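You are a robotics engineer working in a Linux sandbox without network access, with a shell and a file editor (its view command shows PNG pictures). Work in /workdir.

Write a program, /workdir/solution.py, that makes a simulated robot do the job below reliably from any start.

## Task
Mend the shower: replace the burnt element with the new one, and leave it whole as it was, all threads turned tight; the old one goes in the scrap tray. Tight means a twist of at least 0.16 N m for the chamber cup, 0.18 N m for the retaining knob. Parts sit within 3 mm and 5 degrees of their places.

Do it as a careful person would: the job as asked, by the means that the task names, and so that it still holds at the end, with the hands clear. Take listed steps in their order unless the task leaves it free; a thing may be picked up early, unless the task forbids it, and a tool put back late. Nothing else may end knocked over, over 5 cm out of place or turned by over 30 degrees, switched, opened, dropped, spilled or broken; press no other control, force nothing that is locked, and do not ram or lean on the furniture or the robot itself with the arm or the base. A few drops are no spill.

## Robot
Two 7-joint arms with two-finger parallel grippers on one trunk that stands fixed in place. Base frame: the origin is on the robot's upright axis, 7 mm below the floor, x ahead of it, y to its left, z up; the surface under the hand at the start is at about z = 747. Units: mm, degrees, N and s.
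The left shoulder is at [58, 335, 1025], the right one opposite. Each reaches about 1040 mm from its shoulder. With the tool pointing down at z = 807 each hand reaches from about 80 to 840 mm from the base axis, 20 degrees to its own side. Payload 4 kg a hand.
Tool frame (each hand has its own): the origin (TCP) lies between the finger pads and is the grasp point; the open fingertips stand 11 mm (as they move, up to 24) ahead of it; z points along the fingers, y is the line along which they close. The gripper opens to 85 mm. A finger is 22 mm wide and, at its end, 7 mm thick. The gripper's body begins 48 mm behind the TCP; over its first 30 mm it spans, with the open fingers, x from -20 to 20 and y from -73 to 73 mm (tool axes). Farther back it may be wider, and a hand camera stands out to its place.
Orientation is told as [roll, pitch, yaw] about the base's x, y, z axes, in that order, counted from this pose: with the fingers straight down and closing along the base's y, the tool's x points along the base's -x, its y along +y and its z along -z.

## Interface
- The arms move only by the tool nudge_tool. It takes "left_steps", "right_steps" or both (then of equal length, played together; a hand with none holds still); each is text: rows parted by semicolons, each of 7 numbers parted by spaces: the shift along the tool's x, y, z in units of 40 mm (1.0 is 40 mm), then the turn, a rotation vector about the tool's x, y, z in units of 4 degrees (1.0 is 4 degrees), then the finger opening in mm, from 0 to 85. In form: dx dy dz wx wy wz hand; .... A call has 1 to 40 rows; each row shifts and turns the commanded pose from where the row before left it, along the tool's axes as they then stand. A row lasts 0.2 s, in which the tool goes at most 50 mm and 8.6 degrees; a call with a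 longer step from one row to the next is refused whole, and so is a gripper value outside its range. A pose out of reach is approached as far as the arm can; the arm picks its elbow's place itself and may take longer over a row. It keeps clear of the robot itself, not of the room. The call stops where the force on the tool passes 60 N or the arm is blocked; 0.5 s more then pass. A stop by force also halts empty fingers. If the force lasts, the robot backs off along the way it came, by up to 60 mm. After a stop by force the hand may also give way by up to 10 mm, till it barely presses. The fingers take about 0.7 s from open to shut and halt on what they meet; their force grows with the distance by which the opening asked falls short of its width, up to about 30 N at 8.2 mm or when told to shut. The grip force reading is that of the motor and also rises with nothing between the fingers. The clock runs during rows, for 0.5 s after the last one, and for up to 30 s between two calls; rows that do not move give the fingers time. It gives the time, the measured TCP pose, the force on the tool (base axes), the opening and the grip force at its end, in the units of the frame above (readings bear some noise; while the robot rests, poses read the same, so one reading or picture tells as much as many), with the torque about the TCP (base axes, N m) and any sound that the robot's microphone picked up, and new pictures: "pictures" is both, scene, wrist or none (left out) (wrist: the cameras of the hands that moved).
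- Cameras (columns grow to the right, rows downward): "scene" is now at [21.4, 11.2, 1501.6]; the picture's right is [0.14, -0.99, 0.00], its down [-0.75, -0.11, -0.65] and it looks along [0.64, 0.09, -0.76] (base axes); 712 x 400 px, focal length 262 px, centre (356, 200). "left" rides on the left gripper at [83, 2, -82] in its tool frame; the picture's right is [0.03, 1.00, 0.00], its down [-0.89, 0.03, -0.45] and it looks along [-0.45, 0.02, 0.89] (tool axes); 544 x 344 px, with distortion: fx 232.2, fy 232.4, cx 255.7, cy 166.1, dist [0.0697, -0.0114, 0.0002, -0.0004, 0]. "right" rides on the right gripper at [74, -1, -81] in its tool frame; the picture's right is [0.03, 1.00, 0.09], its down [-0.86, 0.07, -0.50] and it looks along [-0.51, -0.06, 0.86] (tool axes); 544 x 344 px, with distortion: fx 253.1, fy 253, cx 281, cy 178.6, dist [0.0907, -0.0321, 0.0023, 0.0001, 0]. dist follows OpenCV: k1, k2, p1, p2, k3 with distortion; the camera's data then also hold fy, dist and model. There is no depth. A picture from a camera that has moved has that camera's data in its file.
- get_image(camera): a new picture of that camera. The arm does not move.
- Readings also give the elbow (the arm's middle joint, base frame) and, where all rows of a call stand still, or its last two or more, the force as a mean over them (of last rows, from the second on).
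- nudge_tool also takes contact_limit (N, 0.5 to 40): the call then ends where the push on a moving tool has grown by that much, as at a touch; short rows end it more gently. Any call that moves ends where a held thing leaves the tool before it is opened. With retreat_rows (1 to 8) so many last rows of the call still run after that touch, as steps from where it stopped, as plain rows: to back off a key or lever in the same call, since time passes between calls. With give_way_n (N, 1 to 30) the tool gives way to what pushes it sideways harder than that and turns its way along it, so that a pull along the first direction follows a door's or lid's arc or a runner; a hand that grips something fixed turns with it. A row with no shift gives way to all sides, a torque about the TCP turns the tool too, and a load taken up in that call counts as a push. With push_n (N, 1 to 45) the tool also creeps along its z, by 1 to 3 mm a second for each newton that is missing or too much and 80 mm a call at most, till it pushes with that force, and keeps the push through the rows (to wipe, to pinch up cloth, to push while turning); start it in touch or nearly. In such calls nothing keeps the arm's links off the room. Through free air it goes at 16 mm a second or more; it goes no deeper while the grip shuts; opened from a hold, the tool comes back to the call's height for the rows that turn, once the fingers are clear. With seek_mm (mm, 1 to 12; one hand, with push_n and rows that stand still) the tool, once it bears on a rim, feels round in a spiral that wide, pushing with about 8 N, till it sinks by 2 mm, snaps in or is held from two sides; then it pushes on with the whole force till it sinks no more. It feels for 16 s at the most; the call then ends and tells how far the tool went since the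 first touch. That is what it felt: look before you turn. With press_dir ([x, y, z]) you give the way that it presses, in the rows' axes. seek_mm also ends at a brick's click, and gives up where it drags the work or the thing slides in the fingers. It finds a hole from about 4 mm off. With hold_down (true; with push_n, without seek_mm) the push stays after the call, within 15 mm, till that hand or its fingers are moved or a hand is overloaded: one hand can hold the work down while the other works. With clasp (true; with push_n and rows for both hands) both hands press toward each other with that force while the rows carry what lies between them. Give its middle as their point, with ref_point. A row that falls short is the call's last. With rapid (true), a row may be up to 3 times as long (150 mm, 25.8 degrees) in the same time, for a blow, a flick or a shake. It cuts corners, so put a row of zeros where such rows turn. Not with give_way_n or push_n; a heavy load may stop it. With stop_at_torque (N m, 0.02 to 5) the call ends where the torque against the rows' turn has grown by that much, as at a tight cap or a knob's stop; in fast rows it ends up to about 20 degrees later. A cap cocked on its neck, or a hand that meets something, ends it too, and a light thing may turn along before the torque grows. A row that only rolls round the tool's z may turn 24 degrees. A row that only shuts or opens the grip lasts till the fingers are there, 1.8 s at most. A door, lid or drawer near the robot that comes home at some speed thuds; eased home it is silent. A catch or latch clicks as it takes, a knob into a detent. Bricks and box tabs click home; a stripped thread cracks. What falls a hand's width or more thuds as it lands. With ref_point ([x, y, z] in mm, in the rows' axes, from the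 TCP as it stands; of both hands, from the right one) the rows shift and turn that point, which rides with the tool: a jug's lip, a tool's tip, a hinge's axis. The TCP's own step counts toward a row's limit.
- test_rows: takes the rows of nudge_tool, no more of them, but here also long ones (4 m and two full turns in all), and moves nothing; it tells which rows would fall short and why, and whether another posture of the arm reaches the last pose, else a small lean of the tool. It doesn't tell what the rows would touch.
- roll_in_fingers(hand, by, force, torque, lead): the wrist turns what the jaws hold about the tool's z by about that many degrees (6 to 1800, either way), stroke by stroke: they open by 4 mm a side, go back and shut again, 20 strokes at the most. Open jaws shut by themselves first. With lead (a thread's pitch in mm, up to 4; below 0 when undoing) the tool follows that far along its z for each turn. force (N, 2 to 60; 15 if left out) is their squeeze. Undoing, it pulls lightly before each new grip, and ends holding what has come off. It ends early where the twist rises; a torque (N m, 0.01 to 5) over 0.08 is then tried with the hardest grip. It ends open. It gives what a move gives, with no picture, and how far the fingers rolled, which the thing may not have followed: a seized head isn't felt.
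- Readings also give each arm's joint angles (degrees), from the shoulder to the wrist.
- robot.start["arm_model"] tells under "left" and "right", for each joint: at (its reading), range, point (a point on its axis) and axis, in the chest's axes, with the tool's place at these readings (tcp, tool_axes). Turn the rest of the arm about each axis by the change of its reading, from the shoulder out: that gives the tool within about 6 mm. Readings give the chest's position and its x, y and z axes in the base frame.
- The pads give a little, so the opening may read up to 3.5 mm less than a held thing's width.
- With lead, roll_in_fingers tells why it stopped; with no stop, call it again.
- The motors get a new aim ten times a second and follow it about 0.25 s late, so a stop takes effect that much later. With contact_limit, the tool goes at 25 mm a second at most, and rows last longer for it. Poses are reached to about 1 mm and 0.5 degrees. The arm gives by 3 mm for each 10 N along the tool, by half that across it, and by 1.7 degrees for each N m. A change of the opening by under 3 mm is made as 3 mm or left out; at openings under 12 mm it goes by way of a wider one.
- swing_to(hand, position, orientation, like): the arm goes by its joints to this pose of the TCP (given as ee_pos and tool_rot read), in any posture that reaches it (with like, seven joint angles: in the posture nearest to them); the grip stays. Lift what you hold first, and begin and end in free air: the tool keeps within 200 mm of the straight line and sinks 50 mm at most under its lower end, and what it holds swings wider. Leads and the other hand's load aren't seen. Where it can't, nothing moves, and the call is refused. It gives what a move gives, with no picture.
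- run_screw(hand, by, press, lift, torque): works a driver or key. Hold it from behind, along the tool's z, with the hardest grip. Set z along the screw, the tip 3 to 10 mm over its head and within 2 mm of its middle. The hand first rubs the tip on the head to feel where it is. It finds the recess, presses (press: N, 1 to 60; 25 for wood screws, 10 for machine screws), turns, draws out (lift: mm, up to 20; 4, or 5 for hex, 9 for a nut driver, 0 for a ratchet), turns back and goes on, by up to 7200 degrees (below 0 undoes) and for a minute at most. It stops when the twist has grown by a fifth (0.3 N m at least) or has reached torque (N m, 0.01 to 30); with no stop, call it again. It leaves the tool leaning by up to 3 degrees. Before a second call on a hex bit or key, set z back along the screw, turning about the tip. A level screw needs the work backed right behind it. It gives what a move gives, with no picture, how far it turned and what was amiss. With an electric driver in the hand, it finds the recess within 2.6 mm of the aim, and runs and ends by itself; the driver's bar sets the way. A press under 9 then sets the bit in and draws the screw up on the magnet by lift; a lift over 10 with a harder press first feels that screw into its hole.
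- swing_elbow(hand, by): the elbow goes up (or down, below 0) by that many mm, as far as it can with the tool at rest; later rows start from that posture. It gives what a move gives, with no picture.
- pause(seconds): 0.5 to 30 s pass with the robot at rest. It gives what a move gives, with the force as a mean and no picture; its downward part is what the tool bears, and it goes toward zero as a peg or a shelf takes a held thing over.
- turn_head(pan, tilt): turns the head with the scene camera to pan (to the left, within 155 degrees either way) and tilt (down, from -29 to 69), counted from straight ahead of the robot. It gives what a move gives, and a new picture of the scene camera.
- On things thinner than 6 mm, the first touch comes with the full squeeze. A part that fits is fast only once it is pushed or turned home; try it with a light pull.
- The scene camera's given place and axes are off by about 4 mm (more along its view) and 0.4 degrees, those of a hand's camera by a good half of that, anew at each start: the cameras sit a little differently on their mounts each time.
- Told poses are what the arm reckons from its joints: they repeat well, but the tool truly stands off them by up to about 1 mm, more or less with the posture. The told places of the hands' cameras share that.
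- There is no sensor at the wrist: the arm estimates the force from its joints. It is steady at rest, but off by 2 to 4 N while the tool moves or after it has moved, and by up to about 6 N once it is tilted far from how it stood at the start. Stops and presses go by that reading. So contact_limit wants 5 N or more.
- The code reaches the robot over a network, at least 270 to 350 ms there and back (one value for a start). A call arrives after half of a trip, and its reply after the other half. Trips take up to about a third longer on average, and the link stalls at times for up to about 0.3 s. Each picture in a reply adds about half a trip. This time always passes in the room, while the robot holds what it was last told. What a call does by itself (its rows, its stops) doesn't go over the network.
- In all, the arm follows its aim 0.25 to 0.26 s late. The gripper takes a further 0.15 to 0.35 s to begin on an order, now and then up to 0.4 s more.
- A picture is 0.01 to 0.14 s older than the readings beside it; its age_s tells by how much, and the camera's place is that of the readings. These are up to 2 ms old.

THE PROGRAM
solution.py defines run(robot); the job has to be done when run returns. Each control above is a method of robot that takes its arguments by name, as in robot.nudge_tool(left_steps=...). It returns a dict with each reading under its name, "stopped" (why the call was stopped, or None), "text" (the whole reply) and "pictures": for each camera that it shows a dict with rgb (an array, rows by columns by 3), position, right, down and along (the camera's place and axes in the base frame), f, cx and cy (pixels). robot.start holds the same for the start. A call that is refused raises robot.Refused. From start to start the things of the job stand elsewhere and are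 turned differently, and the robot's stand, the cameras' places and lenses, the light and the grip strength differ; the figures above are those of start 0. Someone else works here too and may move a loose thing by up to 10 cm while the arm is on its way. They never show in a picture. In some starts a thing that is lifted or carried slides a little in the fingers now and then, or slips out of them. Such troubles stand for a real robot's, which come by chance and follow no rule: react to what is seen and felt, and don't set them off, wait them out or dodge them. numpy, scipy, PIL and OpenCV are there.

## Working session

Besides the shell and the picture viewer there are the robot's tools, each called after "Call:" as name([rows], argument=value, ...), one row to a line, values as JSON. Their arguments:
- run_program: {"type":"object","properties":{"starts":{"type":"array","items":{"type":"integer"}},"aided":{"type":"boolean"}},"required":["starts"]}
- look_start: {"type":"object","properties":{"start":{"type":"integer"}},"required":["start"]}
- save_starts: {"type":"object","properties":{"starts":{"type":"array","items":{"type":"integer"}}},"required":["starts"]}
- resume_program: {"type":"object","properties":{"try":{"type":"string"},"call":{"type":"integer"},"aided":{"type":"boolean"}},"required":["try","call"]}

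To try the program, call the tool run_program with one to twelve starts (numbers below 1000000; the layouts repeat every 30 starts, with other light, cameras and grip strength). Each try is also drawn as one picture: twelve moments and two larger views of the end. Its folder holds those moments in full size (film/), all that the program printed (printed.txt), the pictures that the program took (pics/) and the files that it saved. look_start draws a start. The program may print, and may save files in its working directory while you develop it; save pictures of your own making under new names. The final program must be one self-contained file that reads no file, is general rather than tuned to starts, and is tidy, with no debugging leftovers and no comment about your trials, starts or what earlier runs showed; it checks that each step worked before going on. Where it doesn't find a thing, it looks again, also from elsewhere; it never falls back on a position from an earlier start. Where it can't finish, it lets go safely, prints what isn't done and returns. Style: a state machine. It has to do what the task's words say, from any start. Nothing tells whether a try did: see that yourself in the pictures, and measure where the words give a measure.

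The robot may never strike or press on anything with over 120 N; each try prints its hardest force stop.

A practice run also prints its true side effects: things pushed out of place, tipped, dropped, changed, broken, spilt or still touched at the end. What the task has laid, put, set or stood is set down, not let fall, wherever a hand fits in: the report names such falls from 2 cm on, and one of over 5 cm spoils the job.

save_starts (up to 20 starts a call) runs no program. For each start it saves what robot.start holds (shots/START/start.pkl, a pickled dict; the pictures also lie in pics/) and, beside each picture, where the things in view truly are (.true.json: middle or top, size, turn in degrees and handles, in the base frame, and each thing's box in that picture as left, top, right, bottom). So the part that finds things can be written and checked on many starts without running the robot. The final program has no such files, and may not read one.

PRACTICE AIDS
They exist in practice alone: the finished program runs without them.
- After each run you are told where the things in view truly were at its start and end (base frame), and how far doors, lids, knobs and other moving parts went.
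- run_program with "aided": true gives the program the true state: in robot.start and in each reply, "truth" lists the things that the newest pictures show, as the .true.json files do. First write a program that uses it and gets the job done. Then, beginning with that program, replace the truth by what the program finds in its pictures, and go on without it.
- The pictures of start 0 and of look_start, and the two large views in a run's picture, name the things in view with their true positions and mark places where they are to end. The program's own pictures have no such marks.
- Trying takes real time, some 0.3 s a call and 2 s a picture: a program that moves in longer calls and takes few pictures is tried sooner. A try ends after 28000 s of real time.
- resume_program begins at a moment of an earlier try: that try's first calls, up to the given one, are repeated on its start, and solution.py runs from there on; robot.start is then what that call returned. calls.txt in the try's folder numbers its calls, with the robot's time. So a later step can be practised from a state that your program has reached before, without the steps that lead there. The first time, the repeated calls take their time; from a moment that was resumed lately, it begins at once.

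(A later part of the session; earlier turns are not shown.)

```bash
cd /workdir && cat src/20_shapes.py src/30_vision.py
```

```text
# ---------------------------------------------------------------- the parts

Ring = namedtuple("Ring", "radius low high paint")


class Shape:
    """A round part as a stack of cylinders on its z axis, in the proportions of the shower.

    The true size is measured at each start and applied with scaled().
    """

    def __init__(self, rings, sieve=None, scale=1.0):
        self.rings = [Ring(*ring) for ring in rings]
        self.sieve = sieve      # height of the face with the spray holes, if it has one
        self.scale = scale
        self.height = max(ring.high for ring in self.rings)
        widest = max(self.rings)
        self.radius = widest.radius
        self.taper = bearing([widest.low, widest.radius - self.rings[0].radius])    # its slope when lying

    def scaled(self, k):
        rings = [(r * k, low * k, high * k, paint) for r, low, high, paint in self.rings]
        return Shape(rings, self.sieve and self.sieve * k, self.scale * k)

    def under(self, other, at):
        """This shape with another one stacked on it at the given height."""
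        rings = [(r, low + at, high + at, paint) for r, low, high, paint in other.rings]
        sieve = other.sieve + at if other.sieve else self.sieve
        return Shape(self.rings + rings, sieve, self.scale)

    def cast(self, eye, rays):
        """For unit rays from the eye: the first ring hit (-1 for none) and the distance to it."""
        a = np.maximum(rays[:, 0] ** 2 + rays[:, 1] ** 2, 1e-12)
        b = rays[:, :2] @ eye[:2]
        rise = np.where(np.abs(rays[:, 2]) < 1e-9, 1e-9, rays[:, 2])
        first, nearest = np.full(len(rays), -1), np.full(len(rays), np.inf)
        for index, ring in enumerate(self.rings):
            square = b * b - a * (eye[:2] @ eye[:2] - ring.radius ** 2)
            root = np.sqrt(np.maximum(square, 0))
            ends = (np.array([[ring.low], [ring.high]]) - eye[2]) / rise
            enter = np.maximum((-b - root) / a, ends.min(0))
            leave = np.minimum((-b + root) / a, ends.max(0))
            hit = (square > 0) & (enter < leave) & (enter > 0) & (enter < nearest)
            first[hit], nearest[hit] = index, enter[hit]
        return first, nearest

    def rims(self, count=16):
        """Points round the ends of all rings."""
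        round_ = np.linspace(0, 2 * np.pi, count, endpoint=False)
        circle = np.c_[np.cos(round_), np.sin(round_), 0 * round_]
        return np.vstack([circle * ring.radius + Z * z
                          for ring in self.rings for z in (ring.low, ring.high)])

    def resting(self, axes, spot):
        """The pose with these axes in which the part rests with its middle over the spot."""
        lowest = (self.rims() @ axes.T)[:, 2].min()
        return Pose(spot - level(axes[:, 2]) * self.height / 2 - Z * lowest, axes)


ELEMENT_SEAT, CUP_SEAT, PLATE_SEAT, KNOB_SEAT = 62.3, 62.8, 78.3, 118.3    # over the mat
SIEVE_RADII = np.array([36.0, 45.0, 54.0])

KNOB = Shape([(16, 0, 28, "blue")])
PLATE = Shape([(62, 0, 16, "white"), (28.5, 16, 40, "white")], sieve=16)
CUP = Shape([(24.5, 0, 52, "grey"), (3.8, 52, 79, "grey")])
COVER = CUP.under(PLATE, PLATE_SEAT - CUP_SEAT).under(KNOB, KNOB_SEAT - CUP_SEAT)
NEW = Shape([(11.3, 0, 10.3, "brass"), (9, 10.3, 34.6, "coil"), (14.5, 34.6, 45.4, "cream")])
BURNT = Shape([(11.3, 0, 10.3, "brass"), (10, 10.3, 34.6, "char"), (14.5, 34.6, 45.4, "char")])
BOWL = Shape([(50, 0, 35, "bowl"), (58, 35, 55, "bowl"), (62, 55, 78, "bowl")])
OPEN_SHOWER = BOWL.under(Shape([(62.4, 0, 1.1, "white")]), 77)
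SHOWER = BOWL.under(PLATE, PLATE_SEAT).under(KNOB, KNOB_SEAT)

# handle: the ring to grip; seat: the foot's height over the mat; entry: how far over its seat
# the part stands at most once it has found its way in; pitch and turns: those of its thread
Kind = namedtuple("Kind", "shape handle seat entry pitch turns")
KINDS = {
    "burnt element": Kind(BURNT, 2, ELEMENT_SEAT, 4.0, None, 0),
    "new element": Kind(NEW, 2, ELEMENT_SEAT, 4.0, None, 0),
    "cup": Kind(CUP, 0, CUP_SEAT, 9.0, 3.0, 2.3),
    "plate": Kind(PLATE, 1, PLATE_SEAT, 4.0, None, 0),
    "knob": Kind(KNOB, 0, KNOB_SEAT, 13.0, 1.25, 6.0),
    "cover": Kind(COVER, 4, CUP_SEAT, 9.0, 3.0, 2.3),      # cup, plate and knob in one piece
}


class Part:
    """A part at its measured size, and where it was last seen or put."""

    def __init__(self, name, scale, pose):
        kind = KINDS[name]
        self.name, self.pose = name, pose
        self.shape = kind.shape.scaled(scale)
        self.handle = self.shape.rings[kind.handle]
        self.width = 2 * self.handle.radius
        self.seat = kind.seat * scale
        self.entry, self.pitch, self.turns = kind.entry, kind.pitch, kind.turns
        self.mounted = self.lost = False

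    @property
    def middle(self):
        return self.pose.out(Z * self.shape.height / 2)

    @property
    def grip_point(self):
        return self.pose.out(Z * (self.handle.high - 1))

    @property
    def upright(self):
        return self.pose.axis[2] > 0.9

    def mount(self, shower):
        self.pose, self.mounted, self.lost = shower.shifted(Z * self.seat), True, False


# ---------------------------------------------------------------- seeing

# Each paint's redness, blueness and brightness (logarithms, against white) and their spreads.
PAINTS = {
    "white": ((0.0, 0.0, -0.05), (0.07, 0.08, 0.3)),
    "blue": ((-0.4, 0.72, -0.2), (0.22, 0.24, 0.5)),
    "grey": ((0.0, 0.03, -0.5), (0.07, 0.08, 0.35)),
    "cream": ((0.04, -0.14, -0.1), (0.07, 0.08, 0.4)),
    "coil": ((0.02, -0.05, -0.6), (0.08, 0.11, 0.4)),
    "brass": ((0.18, -0.8, -0.7), (0.18, 0.3, 0.6)),
    "char": ((0.16, -0.17, -1.2), (0.12, 0.11, 0.35)),
}


def fingertip(opening):
    """How far the fingertips stand ahead of the TCP at this opening."""
    return float(np.interp(opening, [0, 20, 40, 60, 85], [24, 23.8, 22, 18.3, 11]))


def sample(image, pixels):
    """The image's values at the given pixels, interpolated."""
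    if not len(pixels):
        return np.zeros(pixels.shape[:-1] + image.shape[2:])
    where = np.clip(pixels, -1e4, 1e4).astype(np.float32).reshape(len(pixels), -1, 2)
    found = cv2.remap(image, where, None, cv2.INTER_LINEAR, borderMode=cv2.BORDER_REPLICATE)
    return found.reshape(pixels.shape[:-1] + image.shape[2:])


class View:
    """A picture with its camera. fix is the measured error of the camera's mount."""

    def __init__(self, picture, fix=None, tool=None, opening=85.0, white=None):
        self.rgb = cv2.GaussianBlur(picture["rgb"].astype(np.float32), (0, 0), 0.7)
        self.balance(self.brightest() if white is None else white)
        axes = np.array([picture["right"], picture["down"], picture["along"]], float).T
        self.told = Pose(picture["position"], Rotation.from_matrix(axes).as_matrix())
        self.camera = self.told @ fix if fix else self.told
        self.focal = np.array([picture["f"], picture.get("fy", picture["f"])], float)
        self.centre = np.array([picture["cx"], picture["cy"]], float)
        self.dist = np.array(picture.get("dist", np.zeros(5)), float)
        self.size = np.array(self.rgb.shape[1::-1])
        self.tool, self.opening = tool, opening

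    def brightest(self, mask=...):
        colours = self.rgb[mask].reshape(-1, 3)
        paleness = colours.min(1)
        return 0.95 * colours[paleness >= np.percentile(paleness, 95)].mean(0)

    def balance(self, white):
        red, green, blue = np.moveaxis(np.log(self.rgb / np.float32(white) + 0.02), -1, 0)
        self.redness, self.blueness = red - green, blue - (red + green) / 2
        self.brightness = np.maximum(np.maximum(red, green), blue)
        self.matches = {}

    def match(self, paint):
        """For each pixel, how much it looks like the paint, from 0 to 1."""
        if paint not in self.matches:
            tones = self.redness, self.blueness, self.brightness
            misses = [(tone - mean) / spread for tone, mean, spread in zip(tones, *PAINTS[paint])]
            self.matches[paint] = np.exp(-0.5 * sum(miss ** 2 for miss in misses))
            if paint in ("white", "cream"):
                overexposed = (self.rgb.max(2) > 250) & (self.rgb.min(2) > 190)
                self.matches[paint][overexposed] = 0.8
        return self.matches[paint]

    def project(self, points, camera=None):
        local = (camera or self.camera).into(points)
        x, y = np.moveaxis(local[..., :2] / np.maximum(local[..., 2:], 1.0), -1, 0)
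        k1, k2, p1, p2, k3 = self.dist
        r2 = np.minimum(x * x + y * y, 3.0)
        gain = 1 + r2 * (k1 + r2 * (k2 + r2 * k3))
        bent = np.stack([x * gain + 2 * p1 * x * y + p2 * (r2 + 2 * x * x),
                         y * gain + 2 * p2 * x * y + p1 * (r2 + 2 * y * y)], -1)
        return bent * self.focal + self.centre

    def rays(self, pixels):
        flat = ((np.asarray(pixels, float) - self.centre) / self.focal).reshape(-1, 1, 2)
        flat = cv2.undistortPoints(flat, np.eye(3), self.dist).reshape(-1, 2)
        return unit(np.c_[flat, np.ones(len(flat))]) @ self.camera.R.T

    def on_plane(self, pixels, point, normal=Z):
        rays = self.rays(pixels)
        along = ((point - self.camera.p) @ normal) / (rays @ normal)
        return self.camera.p + rays * along[:, None]

    def sees(self, points):
        """Which points lie in the picture and not behind the hand's own fingers."""
        pixels = self.project(points)
        seen = np.all((pixels > 3) & (pixels < self.size - 4), -1)
        if self.tool is not None:
            eye = self.tool.into(self.camera.p)
            rays = self.tool.into(points) - eye
            tip, gap = fingertip(self.opening), self.opening / 2
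            for side in (13.0, 0.0, -13.0):
                share = (side - eye[0]) / np.minimum(rays[..., 0], -1e-6)
                y = np.abs(eye[1] + share * rays[..., 1])
                back = tip + 2 - eye[2] - share * rays[..., 2]
                finger = (back > 0) & (y > gap - 2) & (y < gap + 16 + 1.5 * np.maximum(back - 25, 0))
                seen &= ~((share < 1.05) & (finger | (back > 66)))
        return seen


Outline = namedtuple("Outline", "points pixels normals")


def outline(view, shape, pose, spacing=3.0):
    """Where the part's paints meet each other or the background, as the view shows them."""
    eye = pose.into(view.camera.p)
    step = spacing * length(eye - Z * shape.height / 2) / view.focal[0]
    points, tangents = [], []
    for ring in shape.rings:
        round_ = np.linspace(0, 2 * np.pi, max(8, int(2 * np.pi * ring.radius / step)), endpoint=False)
        circle = np.c_[np.cos(round_), np.sin(round_), 0 * round_]
        for z in (ring.low, ring.high):
            points.append(circle * ring.radius + Z * z)
            tangents.append(np.cross(Z, circle))
        if length(eye[:2]) > ring.radius:
            count = max(1, int((ring.high - ring.low) / step))
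            heights = ring.low + (np.arange(count) + 0.5) * (ring.high - ring.low) / count
            for side in (-1, 1):
                flank = bearing(eye) + side * np.degrees(np.arccos(ring.radius / length(eye[:2])))
                points.append(heading(flank) * ring.radius + heights[:, None] * Z)
                tangents.append(np.tile(Z, (count, 1)))
    points, tangents = np.vstack(points), np.vstack(tangents)
    pixels = view.project(pose.out(points))
    normals = unit(view.project(pose.out(points + 0.1 * tangents)) - pixels)[:, ::-1] * [1, -1]
    paints = np.array([ring.paint for ring in shape.rings] + ["none"])
    one, other = (paints[shape.cast(eye, view.rays(pixels + side * normals) @ pose.R)[0]]
                  for side in (-0.4, 0.4))
    in_front = shape.cast(eye, unit(points - eye))[1] > np.linalg.norm(points - eye, axis=1) - 1.0
    keep = (one != other) & (one != "bowl") & (other != "bowl") & in_front & view.sees(pose.out(points))
    return Outline(points[keep], pixels[keep], normals[keep])


def edge_marks(view, shape, pose, reach):
    """The outline, moved onto the picture's strongest edges within reach (pixels)."""
    line = outline(view, shape, pose)
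    if not len(line.points):
        return line
    offsets = np.arange(-reach - 1, reach + 1.01, 0.5)
    profile = np.sqrt(sample(view.rgb, line.pixels[:, None] + offsets[:, None] * line.normals[:, None]))
    slope = np.linalg.norm(profile[:, 2:] - profile[:, :-2], axis=2)
    peak = (slope[:, 1:-1] >= slope[:, :-2]) & (slope[:, 1:-1] > slope[:, 2:])
    merit = peak * slope[:, 1:-1] * np.exp(-0.5 * (offsets[2:-2] / reach) ** 2)
    rows, best = np.arange(len(merit)), merit.argmax(1)
    before, top, after = (slope[rows, best + k] for k in range(3))
    shift = offsets[2:-2][best] + 0.25 * (after - before) / np.maximum(2 * top - before - after, 1e-6)
    keep = merit[rows, best] > 0.25
    return Outline(line.points[keep], (line.pixels + shift[:, None] * line.normals)[keep],
                   line.normals[keep])


def dark_dots(view):
    """Pixels of small dark spots on a bright ground."""
    grey = view.rgb.mean(2)
    ground = cv2.morphologyEx(grey, cv2.MORPH_CLOSE, cv2.getStructuringElement(cv2.MORPH_ELLIPSE, (9, 9)))
    depth = (ground - grey) / np.maximum(ground, 1)
    count, labels, stats, _ = cv2.connectedComponentsWithStats((depth > 0.1).astype(np.uint8))
    rows, columns = np.indices(grey.shape)
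    mass, x, y = (np.bincount(labels.ravel(), ((depth - 0.1) * k).ravel(), count)
                  for k in (1, columns, rows))
    keep = (stats[:, 2:4].max(1) <= 10) & (mass > 0.1)
    return np.c_[x[keep], y[keep]] / mass[keep, None]


def hole_marks(view, shape, pose):
    """The spray holes in the picture, each matched to the nearest circle of holes."""
    dots = dark_dots(view)
    if not len(dots):
        return Outline(np.zeros((0, 3)), dots, dots)
    spots = level(pose.into(view.on_plane(dots, pose.out(Z * shape.sieve), pose.axis)))
    misses = np.abs(np.linalg.norm(spots, axis=1)[:, None] - SIEVE_RADII * shape.scale)
    points = unit(spots) * SIEVE_RADII[misses.argmin(1), None] * shape.scale + Z * shape.sieve
    along = view.project(pose.out(points + np.cross(Z, unit(spots)))) - view.project(pose.out(points))
    keep = (misses.min(1) < 3.0) & view.sees(pose.out(points))
    return Outline(points[keep], dots[keep], (unit(along)[:, ::-1] * [1, -1])[keep])


Fit = namedtuple("Fit", "pose scale fix support holes")


def fit(views, shape, pose, shift, tilt, size=0.0, mount=(0.0, 0.0), reaches=(6, 4, 2, 2)):
    """Move the shape from the given pose until it matches the pictures.

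    shift (along the pose's axes), tilt, size and mount (the camera's place and turn) tell how
    far each may plausibly be off. support is the share of the outline that ends on an edge.
    """
    slack = np.r_[np.ones(3) * shift, np.ones(2) * tilt, size, np.repeat(mount, 3)]
    free = slack > 0

    def unpack(values):
        x = np.zeros(len(slack))
        x[free] = values * slack[free]
        middle = pose.out(Z * shape.height / 2)
        moved = pose.turned(turn(pose.R @ [x[3], x[4], 0]), middle).shifted(pose.R @ x[:3])
        return moved.shifted(-moved.axis * shape.height * x[5]), 1 + x[5], Pose(x[6:9], turn(x[9:]))

    def misses(values):
        moved, scale, fix = unpack(values)
        return [((view.project(moved.out(line.points * scale), camera @ fix) - line.pixels)
                 * line.normals).sum(1) for view, camera, line, _ in marks]

    def cost(values):
        miss = np.concatenate([m / noise for m, (*_, noise) in zip(misses(values), marks)])
        return np.r_[np.sign(miss) * np.sqrt(np.log1p(miss ** 2)), values]

    cameras = [view.camera for view in views]
    values = np.zeros(free.sum())
    for reach in reaches:
        moved, scale, fix = unpack(values)
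        sized, marks = shape.scaled(scale), []
        for view, camera in zip(views, cameras):
            view.camera = camera @ fix
            lines = [(edge_marks(view, sized, moved, reach), max(0.7, reach / 3))]
            if shape.sieve and reach <= 2:
                lines.append((hole_marks(view, sized, moved), 0.25))
            marks += [(view, camera, line._replace(points=line.points / scale), noise)
                      for line, noise in lines]
        values = least_squares(cost, values, diff_step=None, max_nfev=12).x
    moved, scale, fix = unpack(values)
    final = [(np.abs(m), noise < 0.5) for m, (*_, noise) in zip(misses(values), marks)]
    expected = sum(len(outline(view, shape.scaled(scale), moved).points) for view in views)
    for view, camera in zip(views, cameras):
        view.camera = camera
    return Fit(moved, scale, fix,
               sum((m < 1.0).sum() for m, is_hole in final if not is_hole) / max(expected, 20),
               sum((m < 0.6).sum() for m, is_hole in final if is_hole) / len(views))
```

```bash
cd /workdir && cat src/40_finding.py src/50_bench.py; cat dev/l; cat dev/tw.py
```

```text
# ---------------------------------------------------------------- finding

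def cover_pixels(view, shape, pose):
    """Pixels on and round the part that the fingers don't hide, and the paint due at each."""
    corners = view.project(pose.out(shape.rims(8)))
    middle, span = (corners.max(0) + corners.min(0)) / 2, np.ptp(corners, axis=0)
    steps = np.linspace(-0.6, 0.6, 24)
    pixels = middle + span * grid(steps, steps)
    rays = view.rays(pixels)
    first = shape.cast(pose.into(view.camera.p), rays @ pose.R)[0]
    paints = np.array([ring.paint for ring in shape.rings] + ["none"])[first]
    seen = view.sees(view.camera.p + rays * length(pose.out(Z * shape.height / 2) - view.camera.p))
    seen &= (seen & (first >= 0)).sum() > 0.5 * (first >= 0).sum()
    return pixels[seen], paints[seen]


def likeness(view, shape, pose):
    """How well the picture's colours match the part at this pose, from 0 to 1."""
    pixels, paints = cover_pixels(view, shape, pose)
    scores, weights = [], []
    for paint in PAINTS.keys() & set(paints):
        match = sample(view.match(paint), pixels)
        around = match[paints == "none"].sum() / max((paints == "none").sum(), 1)
        scores.append(np.log(max(match[paints == paint].mean() * (1 - around), 0.03)))
        weights.append((paints == paint).sum())
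    return float(np.exp(np.average(scores, weights=weights))) if scores else 0.0


def blobs(view, paint, radius):
    """The pixels where patches of the paint, of about this radius, stand out; the clearest first."""
    match = view.match(paint)
    strength = cv2.GaussianBlur(match, (0, 0), 0.5 * radius) - cv2.blur(match, (int(5 * radius),) * 2)
    peaks = (strength == cv2.dilate(strength, np.ones((int(2 * radius) + 1,) * 2))) & (strength > 0.05)
    rows, columns = np.nonzero(peaks)
    return np.c_[columns, rows][np.argsort(-strength[peaks])[:30]]


def attitudes(shape):
    """The ways in which the part may rest, as axes."""
    if shape.sieve:
        return [np.eye(3)]
    directions = [Z] + [heading(degrees) for degrees in range(0, 360, 15)]
    if shape.rings[-1].radius > shape.rings[0].radius:
        directions.append(-Z)
    return [turn_onto(Z, direction) for direction in directions]


def spot(view, shape, ground, last=None, possible=lambda point: True):
    """The pose at which the picture shows the part best, or None.

    ground(view, pixel, over) gives the point on the pixel's ray that lies so high over what
    a part could rest on. last is where the part is expected; possible(point) bounds the search.
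    """
    guesses = []
    rests = [shape.resting(axes, np.zeros(3)) for axes in attitudes(shape)]
    distance = length(ground(view, view.centre, shape.height / 2) - view.camera.p)
    for ring in {ring.paint: ring for ring in sorted(shape.rings) if ring.paint in PAINTS}.values():
        pixels = blobs(view, ring.paint, min(ring.radius * view.focal[0] / distance, 60))
        for pixel in [pixel for pixel in pixels if possible(ground(view, pixel, ring.radius))][:3]:
            for rest in rests:
                middle = rest.out(Z * (ring.low + ring.high) / 2)
                guesses.append(rest.shifted(ground(view, pixel, middle[2]) - middle))
    guesses.sort(key=lambda pose: -likeness(view, shape, pose))
    standing = [pose for pose in guesses if abs(pose.axis[2]) > 0.9]
    lying = [pose for pose in guesses if abs(pose.axis[2]) < 0.9]
    best, best_score = None, 0.15
    for guess in standing[:3] + lying[:4] + ([last] if last else []):
        found = fit([view], shape, guess, 5, 2 if shape.sieve else 10, reaches=(8, 5, 3, 2))
        score = likeness(view, shape, found.pose) * found.support
        dbg('guess', found.pose.p, found.pose.axis, 'sup %.2f score %.2f' % (found.support, score))  #dbg
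        if score > best_score:
            best, best_score = found.pose, score
    return best


def level_ground(height):
    return lambda view, pixel, over: view.on_plane(pixel, Z * (height + over))[0]


def patch(view, mask, height):
    """The rectangle (pose, half sides) round the mask's largest patch, taken to lie level."""
    mask = cv2.morphologyEx(mask.astype(np.uint8), cv2.MORPH_OPEN, np.ones((3, 3)))
    borders, _ = cv2.findContours(mask, cv2.RETR_EXTERNAL, cv2.CHAIN_APPROX_NONE)
    if not borders:
        return Pose(Z * height), np.zeros(2)
    border = view.on_plane(max(borders, key=cv2.contourArea)[:, 0], Z * height)
    (x, y), sides, yaw = cv2.minAreaRect(border[:, :2].astype(np.float32))
    return Pose([x, y, height], turn(Z * yaw)), np.array(sides) / 2


def floor_plan(view, height):
    """For each pixel, the point that it shows on a level plane."""
    rays = view.rays(grid(np.arange(view.size[0]), np.arange(view.size[1])))
    points = view.camera.p + rays * (height - view.camera.p[2]) / np.minimum(rays[:, 2:], -0.01)
    return points.reshape(view.size[1], view.size[0], 3)


def stand_direction(views, shower, scale):
    """The bearing from the shower's axis to the post of its blue stand."""
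    plate = grid(np.linspace(-68, 103, 36), np.linspace(-73, 73, 30), [10]) * scale
    masks = [np.float32(view.blueness > np.maximum(0.15, -view.redness)) for view in views]

    def blue(degrees):
        points = Pose(shower.p, turn(Z * degrees)).out(plate)
        return sum(sample(mask, view.project(points)) @ view.sees(points) for view, mask in zip(views, masks))

    return max(range(-180, 180, 2), key=blue)


# ---------------------------------------------------------------- the bench

ROUGH_HEIGHT = 750.0    # of the work surface, good for the first look only
MAT_THICKNESS = 11.0
TRAY_HALF, TRAY_RIM, TRAY_FLOOR = (50.0, 63.0), 21.0, 4.0
LEAFLET_HEIGHT = 280.0


class Block:
    """An upright prism on a rectangle grown by corner; hollow down to its floor, if it has one."""

    WALL = 5.0

    def __init__(self, pose, half, top, corner=0.0, floor=None):
        self.pose, self.half, self.top, self.corner = pose, np.array(half), top, corner
        self.floor = top if floor is None else floor

    def gap(self, points):
        """The level distance from its side, below 0 inside."""
        beyond = np.abs(self.pose.into(points)[..., :2]) - self.half
        return np.linalg.norm(np.maximum(beyond, 0), axis=-1) + np.minimum(beyond.max(-1), 0) - self.corner

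    def heights(self, points, margin):
        gap = self.gap(points)
        return np.where(gap > margin, -np.inf, np.where(gap < -self.WALL - margin, self.floor, self.top))


def part_blocks(part):
    rise, run = abs(part.pose.axis[2]), length(level(part.pose.axis))
    for ring in part.shape.rings:
        middle, half = part.pose.out(Z * (ring.low + ring.high) / 2), (ring.high - ring.low) / 2
        yield Block(Pose(middle), (0, 0), middle[2] + half * rise + ring.radius * run,
                    np.hypot(ring.radius, half * run))


class Bench:
    """What stands where on the work surface, as a map of heights."""

    def __init__(self):
        self.mat = self.tray = self.leaflet = self.shower = None
        self.body = []
        self.parts = {}

    def see_mat(self, scene, height):
        plan = floor_plan(scene, height)
        teal = (scene.redness < -0.2) & (scene.blueness > 0.05) & (np.linalg.norm(level(plan), axis=2) < 1200)
        teal &= scene.brightness > np.median(np.append(scene.brightness[teal], 0)) - 0.35
        self.mat = Block(*patch(scene, teal, height), height)
        if self.mat.half.min() < 120:
            raise Setback("the work mat is not in view")
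        scene.rgb[self.mat.gap(plan) > 120] = 0
        scene.balance(scene.brightest(self.mat.gap(plan) < 0))

    def see_tray(self, view):
        """Take the tray's place from the view, if that shows all of it."""
        rim = self.mat.top + TRAY_RIM
        near = self.mat.gap(floor_plan(view, rim)) < 120
        patches = [patch(view, near & (view.redness > red), rim - 3) for red in (0.45, 0.55, 0.7, 0.85)]
        pose, half = min(patches, key=lambda found: length(np.sort(found[1]) - TRAY_HALF))
        whole = length(np.sort(half) - TRAY_HALF) < 13
        dbg('tray', pose.p, half, whole, truth('scrap tray'))  #dbg
        if whole:
            self.tray = Block(pose, half, rim, floor=self.mat.top + TRAY_FLOOR)
        return whole

    def see_leaflet(self, scene):
        plan = floor_plan(scene, self.mat.top)
        paper = ((scene.match("white") > 0.2) & (self.mat.gap(plan) < 0)).astype(np.uint8)
        shower = scene.project(self.shower.out(SHOWER.rims() * [1.3, 1.3, 1.1]))
        cv2.fillConvexPoly(paper, cv2.convexHull(shower.astype(np.int32)), 0)
        paper = cv2.morphologyEx(paper, cv2.MORPH_CLOSE, np.ones((3, 9)))
        self.leaflet = Block(*patch(scene, paper, self.mat.top), self.mat.top + LEAFLET_HEIGHT, 8)

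    def set_shower(self, shower, scale, direction):
        self.shower, foot = shower, shower.p[2]
        stand = Pose(shower.p, turn(Z * direction))
        self.body = [
            Block(stand @ Pose(X * 17.5 * scale), np.array([88, 75]) * scale, foot + 11 * scale),
            Block(stand @ Pose(X * 85 * scale), np.array([28, 22]) * scale, foot + 80 * scale),
            Block(stand, (0, 0), foot + 78 * scale, 63 * scale, floor=foot + 62 * scale),
            Block(stand, (0, 0), foot + 73 * scale, 21 * scale),
        ]

    def things(self, without=None):
        """The blocks of everything but the mat and the given part."""
        parts = [part for part in self.parts.values() if part is not without and not part.lost]
        return [self.tray, self.leaflet, *self.body, *(b for part in parts for b in part_blocks(part))]

    def heights(self, points, margin=0.0, without=None):
        """The height of the highest thing within the margin round each point."""
        tops = [block.heights(points, margin) for block in [self.mat] + self.things(without)]
        return np.maximum(np.max(tops, axis=0), self.mat.top - MAT_THICKNESS)

    def spot(self, view, part, last=None, wanted=lambda point: True):
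        """The pose at which the view shows the part resting on the bench, or None."""
        others = [other for other in self.parts.values() if other is not part and not other.lost]
        taken = [self.leaflet, *(block for other in others for block in part_blocks(other))]
        blocks = [block for block in [self.mat] + self.things(part) if block is not self.leaflet]
        blocks.sort(key=lambda block: -block.floor)

        def ground(view, pixel, over):
            ray = view.rays(pixel)[0]
            for block in blocks + [None]:
                floor = block.floor if block else self.mat.top - MAT_THICKNESS
                point = view.camera.p + ray * (floor + over - view.camera.p[2]) / min(ray[2], -0.01)
                if not block or block.gap(point) < 0:
                    return point

        def possible(point):
            return (wanted(point) and length(point - self.shower.p) < 450 and self.mat.gap(point) < 240
                    and all(block.gap(point) > 0 for block in taken))

        return spot(view, part.shape, ground, last, possible)

    def lookouts(self):
        """Places from over which the hands' cameras see all round the shower."""
        return [self.shower.p + [x, y, 0] for x in (-20, 120) for y in (-190, 0, 190)]

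    def free_spots(self, part, shoulder):
        """Bare, level places for the part in easy reach of the shoulder, the best first."""
        steps = np.arange(-280, 281, 20)
        spots = self.shower.p + grid(steps, steps, [0])
        radius = max(part.shape.radius, part.shape.height / 2)
        from_shower = np.linalg.norm(spots - self.shower.p, axis=1)
        from_shoulder = np.linalg.norm(level(spots - shoulder), axis=1)
        edge = self.mat.gap(spots)
        room = np.min([block.gap(spots) for block in self.things(part)], axis=0) - radius
        bare = ((np.abs(edge) > radius + 20) & (edge < 150) & (room > 40) & (self.leaflet.gap(spots) > 150)
                & (from_shower > 170) & (from_shower < 280) & (np.abs(from_shoulder - 540) < 140))
        cost = 0.3 * from_shower + 0.5 * np.abs(from_shoulder - 550) - np.minimum(room, 70) + 40 * (edge > 0)
        spots[:, 2] = self.mat.top - MAT_THICKNESS * (edge > 0)
        return spots[bare][np.argsort(cost[bare])]


#!/bin/bash
# dev/l RUN [from to]: log without calls, or with calls in a range
f=$(ls -d /workdir/runs/$1*| tail -1)/log.txt
if [ -z "$2" ]; then grep -v -e '\]   \. ' -e ' track ' -e '\] guess' $f | cut -c1-250; else awk -v a=$2 -v b=$3 '{n=substr($1,2)+0; if(n>=a&&n<=b)print}' $f | cut -c1-250; fi
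import sys,glob,re
for d in sorted(glob.glob('/workdir/runs/'+sys.argv[1]+'*')):
    out=''
    for l in open(d+'/log.txt'):
        w=l.split()
        if w[2]=='offer': out+='\n   '+' '.join(w[3:w.index('foot')])+': '
        elif w[2]=='screw': out+='[%s z%s r%s T%s] '%(w[3][0],w[5],w[7],w[8])
        elif w[2]=='twist': out+=str(round(float(w[3])*100))+' '
        elif w[2]=='touch' and out: out+='touch '+w[4]
    print(d.split('/')[-1],out)
```

```bash
cd /workdir && python3 dev/tw.py 023 | cut -c1-1500
```

```text
023_start101 
   new element over 1.2: touch 0.78
   cup over 6.0: [T z5.0 r-54 T0.19] 7 4 3 -6 -2 2 11 10 7 9 8 5 4 6 9 7 4 7 5 8 -1 -8 -1 0 -6 -2 -2 11 9 5 [F z2.9 r150 T-0.01] [F z0.5 r150 T-0.02] [T z1.0 r-55 T-0.31] 20 21 18 11 17 37 80 touch -0.30
   plate over 0.2: 
   knob over 21.2: 
   sought knob over 8.0: [F z8.0 r150 T0.12] [F z6.1 r150 T0.19] [F z3.0 r150 T0.18] [F z-0.5 r150 T0.07] [F z-3.1 r150 T0.32] [T z-2.8 r-127 T0.14] -14 -12 -8 -1 -1 -2 -9 -9 -17 -19 -16 -13 -10 -10 -2 8 10 10 4 3 2 7 4 1 -7 -8 -6 -5 -13 -13 [T z-2.8 r-90 T-0.07] -1 -6 -3 -9 -7 -8 1 2 -1 4 3 9 5 1 9 14 5 2 2 -2 -1 12 11 5 9 5 -3 -1 1 14 [F z-2.9 r150 T0.26] [T z-2.8 r-85 T-0.01] 6 9 13 16 14 1 2 6 8 6 -3 -5 -10 1 -5 0 -1 10 11 16 15 27 14 24 16 21 12 24 21 15 [F z-3.0 r150 T0.08] [F z-2.8 r150 T0.22] [T z-2.9 r-78 T-0.04] 29 24 36 33 42 touch 0.44
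023_start104 
   new element over 1.1: touch 1.45
   cup over 3.9: [T z4.0 r-90 T0.11] 4 -1 -9 -11 -6 -1 4 3 5 7 5 6 2 -1 5 5 4 3 1 2 3 0 -2 -4 -1 4 0 2 4 5 [F z1.1 r150 T0.15] [F z-0.9 r150 T0.23] [T z-0.1 r-141 T0.09] 33 30 29 15 13 17 43 touch -1.26
   plate over -1.0: 
   knob over 4.6: [F z3.6 r150 T-0.01] [F z1.7 r150 T0.09] [F z-0.9 r150 T0.16] [T z-2.1 r-51 T-0.16] 1 2 3 5 3 4 4 1 -3 -1 1 0 0 1 0 6 12 13 5 5 4 3 5 6 2 6 3 5 10 10 [T z-2.2 r-25 T-0.1] 4 1 3 4 4 10 5 6 10 7 3 -1 -6 -5 -5 -8 -8 -7 -8 -4 -5 -8 1 -2 -1 -1 -2 1 2 0 [T z-2.2 r-95 T-0.27] 7 9 10 10 9 4 6 8 11 8 8 10 7 6 7 5 3 1 -1 -2 5 0 -2 -4 0 5 2 3 1 1 [T z-2.2 r-12 T-0.26] -1 -2 2 4 5 12 11 14 9 13 13 12 9 9 12 11 9 5 6 2 -1 -3 -1 -1 2 4 1 3 0 -2 [T z-2.1 r-49 T-0.1] -10 1 0 1 -1 -2 -3 -3 -2 -4 -6 -5 -4 -9 -12 -12 -10 -13 -8 -7 -4 -3 -4 -8 -6 -2 -6 -3 -7 0 [F z-2.0 r150 T0.01] [F z-2.0 r150 T-0.11] [T z-1.9 r-53 T-0.2] 32 35 41 42 42 48 touch -0.66
023_start106 
   new element over 0.0: touch -0.35
   cup over 4.9: [F z1.8 r150 T0.1] [F z-0.1 r150 T0.14] [T z-1.3 r110 T0.1] 28 29 17 50 touch -1.48
   plate over -1.4: 
   knob over 19.7: 
   sought knob over 4.0: [F z3.4 r150 T0.05] [F z1.4 r150 T0.18] [F z-1.2 r150 T0.09] [F z-3.0 r150 T0.12] [F z-3.1 r150 T0.12] [F z-3.0 r150 T-0.01] [T z-3.1 r66 T0.0] 20 26 34 42 43 touch -0.92
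023_start109 
   new element over 1.7: touch 0.61
   cup over 5.3: [F z2.7 r150 T0.08] [F z1.6 r150 T0.13] [T z2.2 r-86 T-0.19] 24 62 touch -0.30
   plate over 0.5: 
   knob over 7.5: [F z6.4 r150 T-0.06] [F z4.7 r150 T0.0] [F z2.7 r150 T0.06] [F z-0.3 r151 T-0.05] [T z-1.1 r-99 T-0.08] 1 -1 0 2 1 -1 -1 3 4 7 9 8 4 -1 2 3 2 1 3 5 6 0 7 7 9 12 12 8 6 5 [T z-0.9 r-96 T-0.15] -2 -4 -5 -4 0 -5 -6 -4 -6 -4 -2 -8 -3 -4 4 0 -3 -9 -6 -1 2 2 2 -2 0 2 2 0 -1 -3 [T z-1.0 r-20 T-0.13] 2 -1 3 3 0 -2 0 0 2 4 2 4 2 3 5 6 4 5 4 3 5 6 7 1 2 2 2 4 -3 6 [T z-1.1 r38 T-0.19] -1 -2 4 5 5 1 1 6 7 7 5 3 2 0 0 -2 -4 -3 -3 0 1 0 5 2 -3 1 2 -3 -1 -1 [F z-0.9 r150 T-0.04] [F z-0.9 r150 T0.07] [T z-1.0 r58 T-0.27] 12 16 21 22 29 32 35 38 37 46 touch 0.26
023_start110 
   new element over -0.2: touch 0.17
   cup over 3.8: [F z2.1 r150 T0.14] [F z0.5 r150 T0.14] [T z1.2 r-112 T0.06] 29 31 29 37 38 21 19 16 50 touch -0.95
   plate over -0.5: 
   knob over 7.5: [F z6.4 r150 T-0.1] [F z4.4 r150 T-0.03] [F z1.8 r150 T0.05] [F z-0.9 r150 T-0.01] [T z-2.7 r81 T-0.01] -3 -2 0 0 2 2 2 0 1 2 8 5 5 4 3 4 6 6 4 7 5 9 15 9 8 11 9 8 3 5 [F z-2.6 r150 T-0.05] [F z-2.7 r150 T0.01] [F z-2.8 r150 T-0.12] [T z-2.7 r-87 T-0.26] 25 45 touch -0.18
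023_start111 
   new element over 0.9: touch 0.29
   cup over 4.7: [F z1.9 r150 T-0.03] [F z0.5 r150 T0.01] [T z1.4 r-116 T-0.46] 12 13 15 14 20 9 16 14 32 65 touch -0.58
   plate over 0.2: 
   knob over 8.6: [F z7.8 r150 T-0.17] [F z5.6 r150 T-0.09] [F z3.0 r150 T-0.12] [F z-0.1 r150 T-0.13] [F z-3.1 r150 T-0.2] [T z-4.3 r-42 T-0.33] -20 -20 -18 -23 -21 -25 -14 -11 -5 -17 -21 -14 -14 -12 -18 -15 -18 -22 -21 -15 -13 -7 -7 -10 -12 -15 -10 -13 -21 -13 [T z-4.5 r-91 T-0.36] -8 -15 -13 -17 -27 -17 -15 -15 -11 -8 -23 -22 -10 -12 -25 -17 -15 -8 -25 -17 -17 -15 -18 -12 -2 -12 -8 -19 -15 -12 [T z-4.5 r-46 T-0.36] -8 -9 -2 -17 -16 -16 -18 -20 -13 -6 -3 -6 -5 -12 -18 -11 -19 -17 -11 -11 -13 -17 -19 -19 -12 -13 -22 -19 -13 -10 [T z-4.3 r-11 T-0.27] -4 -14 -30 -18 -15 -17 -21 -17 -24 -8 6 -10 -15 -15 -24 -7 -10 -18 -20 -8 -19 -13 -4 -2 -5 -13 -20 -16 -20 -24 [F z-4.1 r150 T-0.16] [F z-4.2 r150 T-0.12] [T z-4.3 r-49 T-0.42] 7 7 13 19 28 31 39 37 40 45 touch -0.09
023_start112 
   new element over 1.0: touch 0.59
   cover over 5.4: [T z4.8 r31 T0.32] 3 -4 -3 -8 -10 -6 -8 -8 -16 -17 -10 -15 -14 -22 -23 -21 -26 -23 -24 -24 -25 -19 -18 -18 -18 -16 -10 -13 -12 -13 [F z2.3 r150 T-0.11] [T z2.1 r-11 T-0.5] 24 29 43 touch -0.29
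023_start113 
   new element over 0.5: touch -0.19
   cover over 8.5: [F z4.9 r150 T-0.07] [F z3.1 r150 T-0.06] [T z2.6 r42 T-0.19] 24 32 30 27 33 58 touch 0.72
023_start114 
   new element over 0.7: touch 0.74
   cover over 4.5: [F z3.4 r150 T0.0] [F z1.0 r150 T0.0] [T z1.9 r-98 T-0.08] 31 42 45 touch -0.28
023_start115 
   new element over 1.0: touch 0.34
   cup over 2.9: [F z1.3 r150 T-0.18] [F z-0.0 r150 T-0.19] [T z0.1 r-70 T-0.49] 10 16 21 23 58 touch -0.82
   plate over -0.1: 
   knob over 4.7: [F z3.2 r150 T-0.14] [F z1.5 r150 T-0.27] [F z-1.1 r150 T-0.07] [T z-2.5 r-59 T-0.36] -1 -10 -14 -13 -17 -15 -9 -14 -22 -15 -24 -17 -7 -19 -12 -4 -11 -11 -12 -11 -13 -17 -16 -22 -6 -6 -6 -1 -5 -4 [T z-2.5 r-94 T-0.34] -8 -7 -8 -8 -8 -12 -18 -19 -18 -13 -9 -19 -20 -23 -20 -14 -15 -7 -16 -27 -21 -11 -16 -11 -11 -5 -7 -13 -16 0 [F z-2.6 r150 T-0.08] [F z-2.6 r150 T-0.2] [T z-2.8 r2 T-0.42] 25 17 24 32 27 27 34 38 39 28 27 22 28 34 35 37 34 48 touch -0.10
023_start118 
   new element over 0.2: touch 0.30
   cup over 4.4: [F z0.9 r150 T-0.02] [T z-1.0 r149 T-0.11] 45 touch -1.12
   plate over -0.3: 
   knob over 6.4: [F z4.9 r150 T-0.11] [F z3.1 r150 T0.04] [F z0.7 r150 T0.0] [F z-2.2 r150 T-0.03] [F z-2.8 r150 T-0.02] [F z-4.2 r150 T-0.13] [F z-4.6 r150 T-0.07] [T z-4.2 r-51 T-0.28] 19 15 8 9 21 19 28 33 43 touch -0.13
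023_start129 
   new element over 2.3: touch 0.31
   cup over 11.0: 
   sought cup over 4.7: [F z2.2 r150 T0.05] [F z-0.3 r150 T0.14] [T z0.2 r-128 T-0.16] 46 touch -0.68
   plate over -0.0: 
   knob over 5.1: [F z3.7 r150 T0.0] [F z2.1 r150 T0.04] [F z-0.3 r150 T0.08] [F z-3.1 r150 T0.22] [F z-2.5 r150 T0.02] [F z-2.9 r150 T0.04] [T z-2.9 r45 T-0.04] 22 25 30 18 16 13 19 16 19 24 22 33 27 27 41 40 37 39 33 19 24 27 15 19 9 11 27 32 27 37 [F z-3.0 r150 T0.34] [T z-2.8 r-132 T-0.24] 21 24 32 22 26 29 25 17 22 17 35 45 touch -0.18
```

```bash
cd /workdir && ls runs | tail -14; dev/l 023_start118 | head -40; dev/l 023_start118 44 56
```

```text
022_start118
022_start129
023_start101
023_start104
023_start106
023_start109
023_start110
023_start111
023_start112
023_start113
023_start114
023_start115
023_start118
023_start129
[0 0] STATE look_around
[3 17] tray [738.31 109.97 768.  ] [53.75 60.99] True T:[733.0, 95.0, 747.0] yaw 120.0 tilt None z None size 115.0
[3 17] bench [ 594.58 -126.87  763.32] 0.0 mat [ 772.56 -109.54  750.  ] [273.57 345.7 ] leaflet gap 251 [ 94.76 226.22] T:[617.0, -137.0, 784.0] yaw -82.0 tilt 0 z [743.0, 824.0] size 155.0
[16 46] touch height-top 0.23
[16 46] survey [ 595.66 -140.35  893.86] scale 1.027 1.027 D 127.4 [0.15 1.86 1.  ] [264.95 261.97 242.06] sup 0.95 T:[596.0, -140.0, 880.0] yaw -82.0 tilt 0 z [865.0, 894.0] size 33.0 T:[596.0, -140.0, 845.0] yaw -82.0 tilt 0 z [824.0, 865.0] size 1
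[30 77] touch height-top 0.41
[30 77] survey [ 595.9  -139.19  894.88] scale 1.026 1.026 D 127.2 [ 3.22  0.04 -2.38] [251.91 214.46 200.03] sup 0.88 T:[596.0, -140.0, 880.0] yaw -82.0 tilt 0 z [865.0, 894.0] size 33.0 T:[596.0, -140.0, 845.0] yaw -82.0 tilt 0 z [824.0, 865.0] siz
[30 77] tray [730.88  97.01 762.85] [53.04 60.89] True T:[733.0, 95.0, 754.0] yaw 120.0 tilt 0 z [743.0, 765.0] size 123.0
[30 77] bench [ 595.9  -139.19  744.85] 6 mat [ 762.92 -124.81  744.85] [346.23 267.49] leaflet gap 241 [ 89.89 222.55] T:[617.0, -137.0, 784.0] yaw -82.0 tilt 0 z [743.0, 824.0] size 155.0
[30 77] STATE stand_new_element
[36 91]    free fit [ 649.85 -237.18  758.05] [0.08 1.   0.05] sup 0.80
[36 91] measure new element [ 649.81 -237.07  757.97] [0.09 0.99 0.09] sup 0.74 holes 0 [0.42, 0.39] T:[650.0, -237.0, 757.0] yaw -169.0 tilt 86 z [737.0, 777.0] size 30.0
[36 91] turn_up width 23 tool axis [ 0.  0. -1.] x [-0.09 -1.    0.  ] goal [0.09 1.   0.  ] [   7.   54.    0.   73.   -0.   53. -102.]
[40 100] shut new element w-width 0.9 off [-17.51   0.18  16.2 ]
[41 100] base new element T: off(tool) [-0.08 -0.    0.97] tilt 86/85
[43 102] hold new element T: off(tool) [-0.74  0.26  0.5 ] tilt 91/90
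[45 107] set_down new element dz -1.3
[52 119]    free fit [ 615.74 -320.55  758.49] [0.1  0.99 0.08] sup 0.64
[52 119] measure new element [ 615.64 -320.42  758.24] [0.1  0.99 0.09] sup 0.63 holes 0 [0.4, 0.47] T:[615.0, -321.0, 758.0] yaw -169.0 tilt 86 z [738.0, 778.0] size 30.0
[52 119] turn_up width 30 tool axis [-0.06 -0.57 -0.82] x [-0.08 -0.81  0.57] goal [0. 0. 1.] [  20.   61.    0.   68.   33.   71. -133.]
[55 127] PRINT stand_new_element: something is in the way of the fingers
[57 130] STATE stand_new_element
[62 139]    free fit [ 615.44 -320.54  758.24] [0.1  0.99 0.08] sup 0.65
[62 139] measure new element [ 615.43 -320.52  758.19] [0.1  0.99 0.09] sup 0.62 holes 0 [0.35, 0.46] T:[615.0, -321.0, 758.0] yaw -169.0 tilt 86 z [738.0, 778.0] size 30.0
[62 139] turn_up width 30 tool axis [ 0.  0. -1.] x [-0.1  -0.99  0.  ] goal [0.1  0.99 0.  ] [  3.  50.   0.  82.  -0.  48. -99.]
[66 150] shut new element w-width -0.9 off [18.52 -0.03 16.11]
[67 150] base new element T: off(tool) [0.52 0.35 1.19] tilt 87/85
[69 152] hold new element T: off(tool) [-0.09 -0.2   0.3 ] tilt 92/90
[71 156] set_down new element dz -0.2
[78 168]    free fit [ 615.6  -319.2   757.51] [0.11 0.99 0.1 ] sup 0.63
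[78 168] measure new element [ 615.59 -319.62  757.69] [0.11 0.99 0.09] sup 0.60 holes 0 [0.35, 0.41] T:[615.0, -320.0, 757.0] yaw -170.0 tilt 86 z [737.0, 777.0] size 30.0
[78 168] turn_up width 30 tool axis [ 0.  0. -1.] x [-0.11 -0.99  0.  ] goal [0.11 0.99 0.  ] [  3.  50.   0.  82.   0.  48. -99.]
[82 179] shut new element w-width -0.9 off [18.27  0.12 16.28]
[83 179] base new element T: off(tool) [0.44 0.66 0.69] tilt 86/85
[85 181] hold new element T: off(tool) [0.46 0.45 0.65] tilt 91/90
[87 185] set_down new element dz -0.9
[94 197]    free fit [ 615.85 -320.34  757.57] [0.11 0.99 0.06] sup 0.70
[94 197] measure new element [ 615.73 -320.03  757.2 ] [0.12 0.99 0.09] sup 0.67 holes 0 [0.38, 0.41] T:[615.0, -321.0, 757.0] yaw -170.0 tilt 86 z [737.0, 777.0] size 30.0
[94 197] turn_up width 30 tool axis [ 0.  0. -1.] x [-0.12 -0.99  0.  ] goal [0.12 0.99 0.  ] [   3.   50.    0.   82.   -0.   48. -100.]
[98 207] shut new element w-width -0.9 off [17.8   0.14 16.17]
[44 104]   . nudge r 1  p [614.8, -335.0, 790.1] r [-0.2, 5.5, 85.2] F [-0.8, 2.6, -0.7] Tz -0.07 w 24.1 32.8 j [-1, 49, -6, 81, 13, 51, -106] 
[44 104]    track [0.26 0.04 0.6 ] [-0.12 -0.1   0.01]
[45 107]   . nudge r 15 {'contact_limit': 6.0} p [614.4, -335.4, 776.2] r [-0.2, 5.3, 85.3] F [0.8, 2.4, 0.2] Tz -0.13 w 24.1 32.8 j [-1, 50, -5, 82, 12, 49, -106] CONTACT
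[45 107] set_down new element dz -1.3
[46 108]   . nudge r 1  p [614.4, -335.5, 776.3] r [-0.2, 5.3, 85.3] F [0.9, 2.3, 0.5] Tz -0.1 w 44.9 0.2 j [-1, 50, -5, 82, 12, 49, -106] 
[47 110]   . nudge r 3  p [614.9, -334.9, 811.9] r [-0.3, 5.3, 85.3] F [0.7, 2.9, -0.5] Tz -0.1 w 44.9 0.1 j [-1, 47, -6, 81, 12, 53, -105] 
[47 110]    track [0.33 0.14 0.7 ] [ 0.08 -0.2   0.12]
[48 112]   . nudge r 8  p [616.2, -319.4, 831.6] r [0.0, 0.0, 51.4] F [-1.2, 0.5, -1.0] Tz -0.13 w 44.9 0.0 j [1, 45, 1, 80, -1, 55, -129] 
[48 112]    track [ 0.44  0.12 -0.15] [-0.    0.    0.11]
[49 114]   . nudge r 1  p [616.1, -319.4, 831.5] r [0.0, 0.0, 51.4] F [-1.2, 0.4, -1.1] Tz -0.13 w 84.7 0.0 j [1, 45, 1, 80, -1, 55, -129] 
[50 114]   . get_image {'camera': 'right'}
[50 114] guess [ 619.17 -317.39  731.46] [-0.13  0.08  0.99] sup 0.54 score 0.17
[50 114] guess [ 618.88 -312.41  732.68] [-0.1   0.15  0.98] sup 0.50 score 0.13
[50 114] guess [ 615.91 -330.39  743.85] [ 0.09 -0.06  0.99] sup 0.38 score 0.03
[50 114] guess [ 612.38 -341.38  761.23] [ 0.16  0.98 -0.12] sup 0.62 score 0.22
[50 114] guess [ 612.54 -341.29  760.71] [ 0.16  0.98 -0.12] sup 0.63 score 0.23
[50 114] guess [ 615.12 -338.94  754.4 ] [ 0.14  0.99 -0.1 ] sup 0.54 score 0.22
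[50 114] guess [ 615.56 -335.23  744.73] [ 0.22  0.98 -0.01] sup 0.61 score 0.24
[50 114] guess [ 613.3  -341.21  759.54] [ 0.14  0.98 -0.1 ] sup 0.57 score 0.22
[51 119]   . nudge r 16  p [616.1, -319.1, 832.4] r [0.0, 0.3, 141.2] F [-0.9, 0.6, -1.2] Tz -0.06 w 84.7 0.0 j [-11, 48, -22, 79, 20, 57, -54] 
[51 119]    track [0.34 0.42 0.65] [-0.19 -0.23 -0.09]
[52 119]   . get_image {'camera': 'right'}
[52 119]    free fit [ 615.74 -320.55  758.49] [0.1  0.99 0.08] sup 0.64
[52 119] measure new element [ 615.64 -320.42  758.24] [0.1  0.99 0.09] sup 0.63 holes 0 [0.4, 0.47] T:[615.0, -321.0, 758.0] yaw -169.0 tilt 86 z [738.0, 778.0] size 30.0
[52 119] turn_up width 30 tool axis [-0.06 -0.57 -0.82] x [-0.08 -0.81  0.57] goal [0. 0. 1.] [  20.   61.    0.   68.   33.   71. -133.]
[53 122]   . nudge r 1  p [616.1, -319.1, 832.5] r [0.0, 0.3, 141.2] F [-0.8, 0.5, -1.4] Tz -0.06 w 49.6 0.1 j [-11, 47, -22, 79, 20, 57, -55] 
[54 125]   . nudge r 13  p [618.0, -297.1, 803.9] r [-0.3, 35.0, 84.0] F [1.6, 3.1, -2.7] Tz 0.06 w 49.6 0.0 j [24, 59, 9, 68, 26, 71, -127] 
[54 125]    track [-0.09 -0.23  0.23] [-0.03 -0.24  0.13]
[55 127]   . nudge r 11 {'contact_limit': 6.0} p [618.7, -297.2, 792.3] r [0.0, 34.5, 84.0] F [1.4, 2.0, 0.3] Tz -0.12 w 49.6 0.0 j [24, 60, 9, 68, 25, 70, -127] CONTACT
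[55 127] PRINT stand_new_element: something is in the way of the fingers
[56 129]   . nudge r 1  p [618.5, -297.1, 792.5] r [0.1, 34.7, 84.0] F [0.4, 0.8, 0.9] Tz -0.01 w 69.7 0.2 j [24, 60, 9, 68, 25, 70, -127] 
```

```bash
cd /workdir && dev/l 023_start118 | grep -e PRINT -e turn_up -e STATE | head -30; ls runs/023_start118 runs/023_start118/pics | head -60
```

```text
[0 0] STATE look_around
[30 77] STATE stand_new_element
[36 91] turn_up width 23 tool axis [ 0.  0. -1.] x [-0.09 -1.    0.  ] goal [0.09 1.   0.  ] [   7.   54.    0.   73.   -0.   53. -102.]
[52 119] turn_up width 30 tool axis [-0.06 -0.57 -0.82] x [-0.08 -0.81  0.57] goal [0. 0. 1.] [  20.   61.    0.   68.   33.   71. -133.]
[55 127] PRINT stand_new_element: something is in the way of the fingers
[57 130] STATE stand_new_element
[62 139] turn_up width 30 tool axis [ 0.  0. -1.] x [-0.1  -0.99  0.  ] goal [0.1  0.99 0.  ] [  3.  50.   0.  82.  -0.  48. -99.]
[78 168] turn_up width 30 tool axis [ 0.  0. -1.] x [-0.11 -0.99  0.  ] goal [0.11 0.99 0.  ] [  3.  50.   0.  82.   0.  48. -99.]
[94 197] turn_up width 30 tool axis [ 0.  0. -1.] x [-0.12 -0.99  0.  ] goal [0.12 0.99 0.  ] [   3.   50.    0.   82.   -0.   48. -100.]
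[110 235] turn_up width 30 tool axis [-0.11  0.7  -0.71] x [-0.11  0.7   0.71] goal [0. 0. 1.] [-21.  68.   0.  61. -38.  81. 136.]
[126 276] STATE open_shower
[194 449] STATE open_shower
[211 489] STATE open_shower
[237 551] STATE open_shower
[242 560] STATE scrap_burnt_element
[261 604] STATE check_tray
[264 611] STATE fit_new_element
[291 668] STATE check_new_element
[296 678] STATE close_shower
[331 770] PRINT The cup took a twist of 0.45 N m.
[338 784] STATE close_shower
[369 850] STATE close_shower
[451 1042] PRINT The knob took a twist of 0.43 N m.
[458 1054] STATE check_shower
[463 1065] PRINT The shower is mended.
runs/023_start118:
calls.txt
film
film.png
log.txt
pics
printed.txt
rec.pkl
solution.py
state_0.pkl
state_126.pkl
state_194.pkl
state_211.pkl
state_237.pkl
state_242.pkl
state_261.pkl
state_264.pkl
state_291.pkl
state_296.pkl
state_30.pkl
state_338.pkl
state_369.pkl
state_458.pkl
state_57.pkl

runs/023_start118/pics:
000_left.json
000_left.png
000_right.json
000_right.png
000_scene.json
000_scene.png
005_scene.json
005_scene.png
008_left.json
008_left.png
010_left.json
010_left.png
013_left.json
013_left.png
016_left.json
016_left.png
027_right.json
027_right.png
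030_right.json
030_right.png
032_right.json
032_right.png
035_right.json
035_right.png
045_right.json
045_right.png
047_right.json
047_right.png
050_right.json
050_right.png
056_right.json
056_right.png
058_right.json
058_right.png
```

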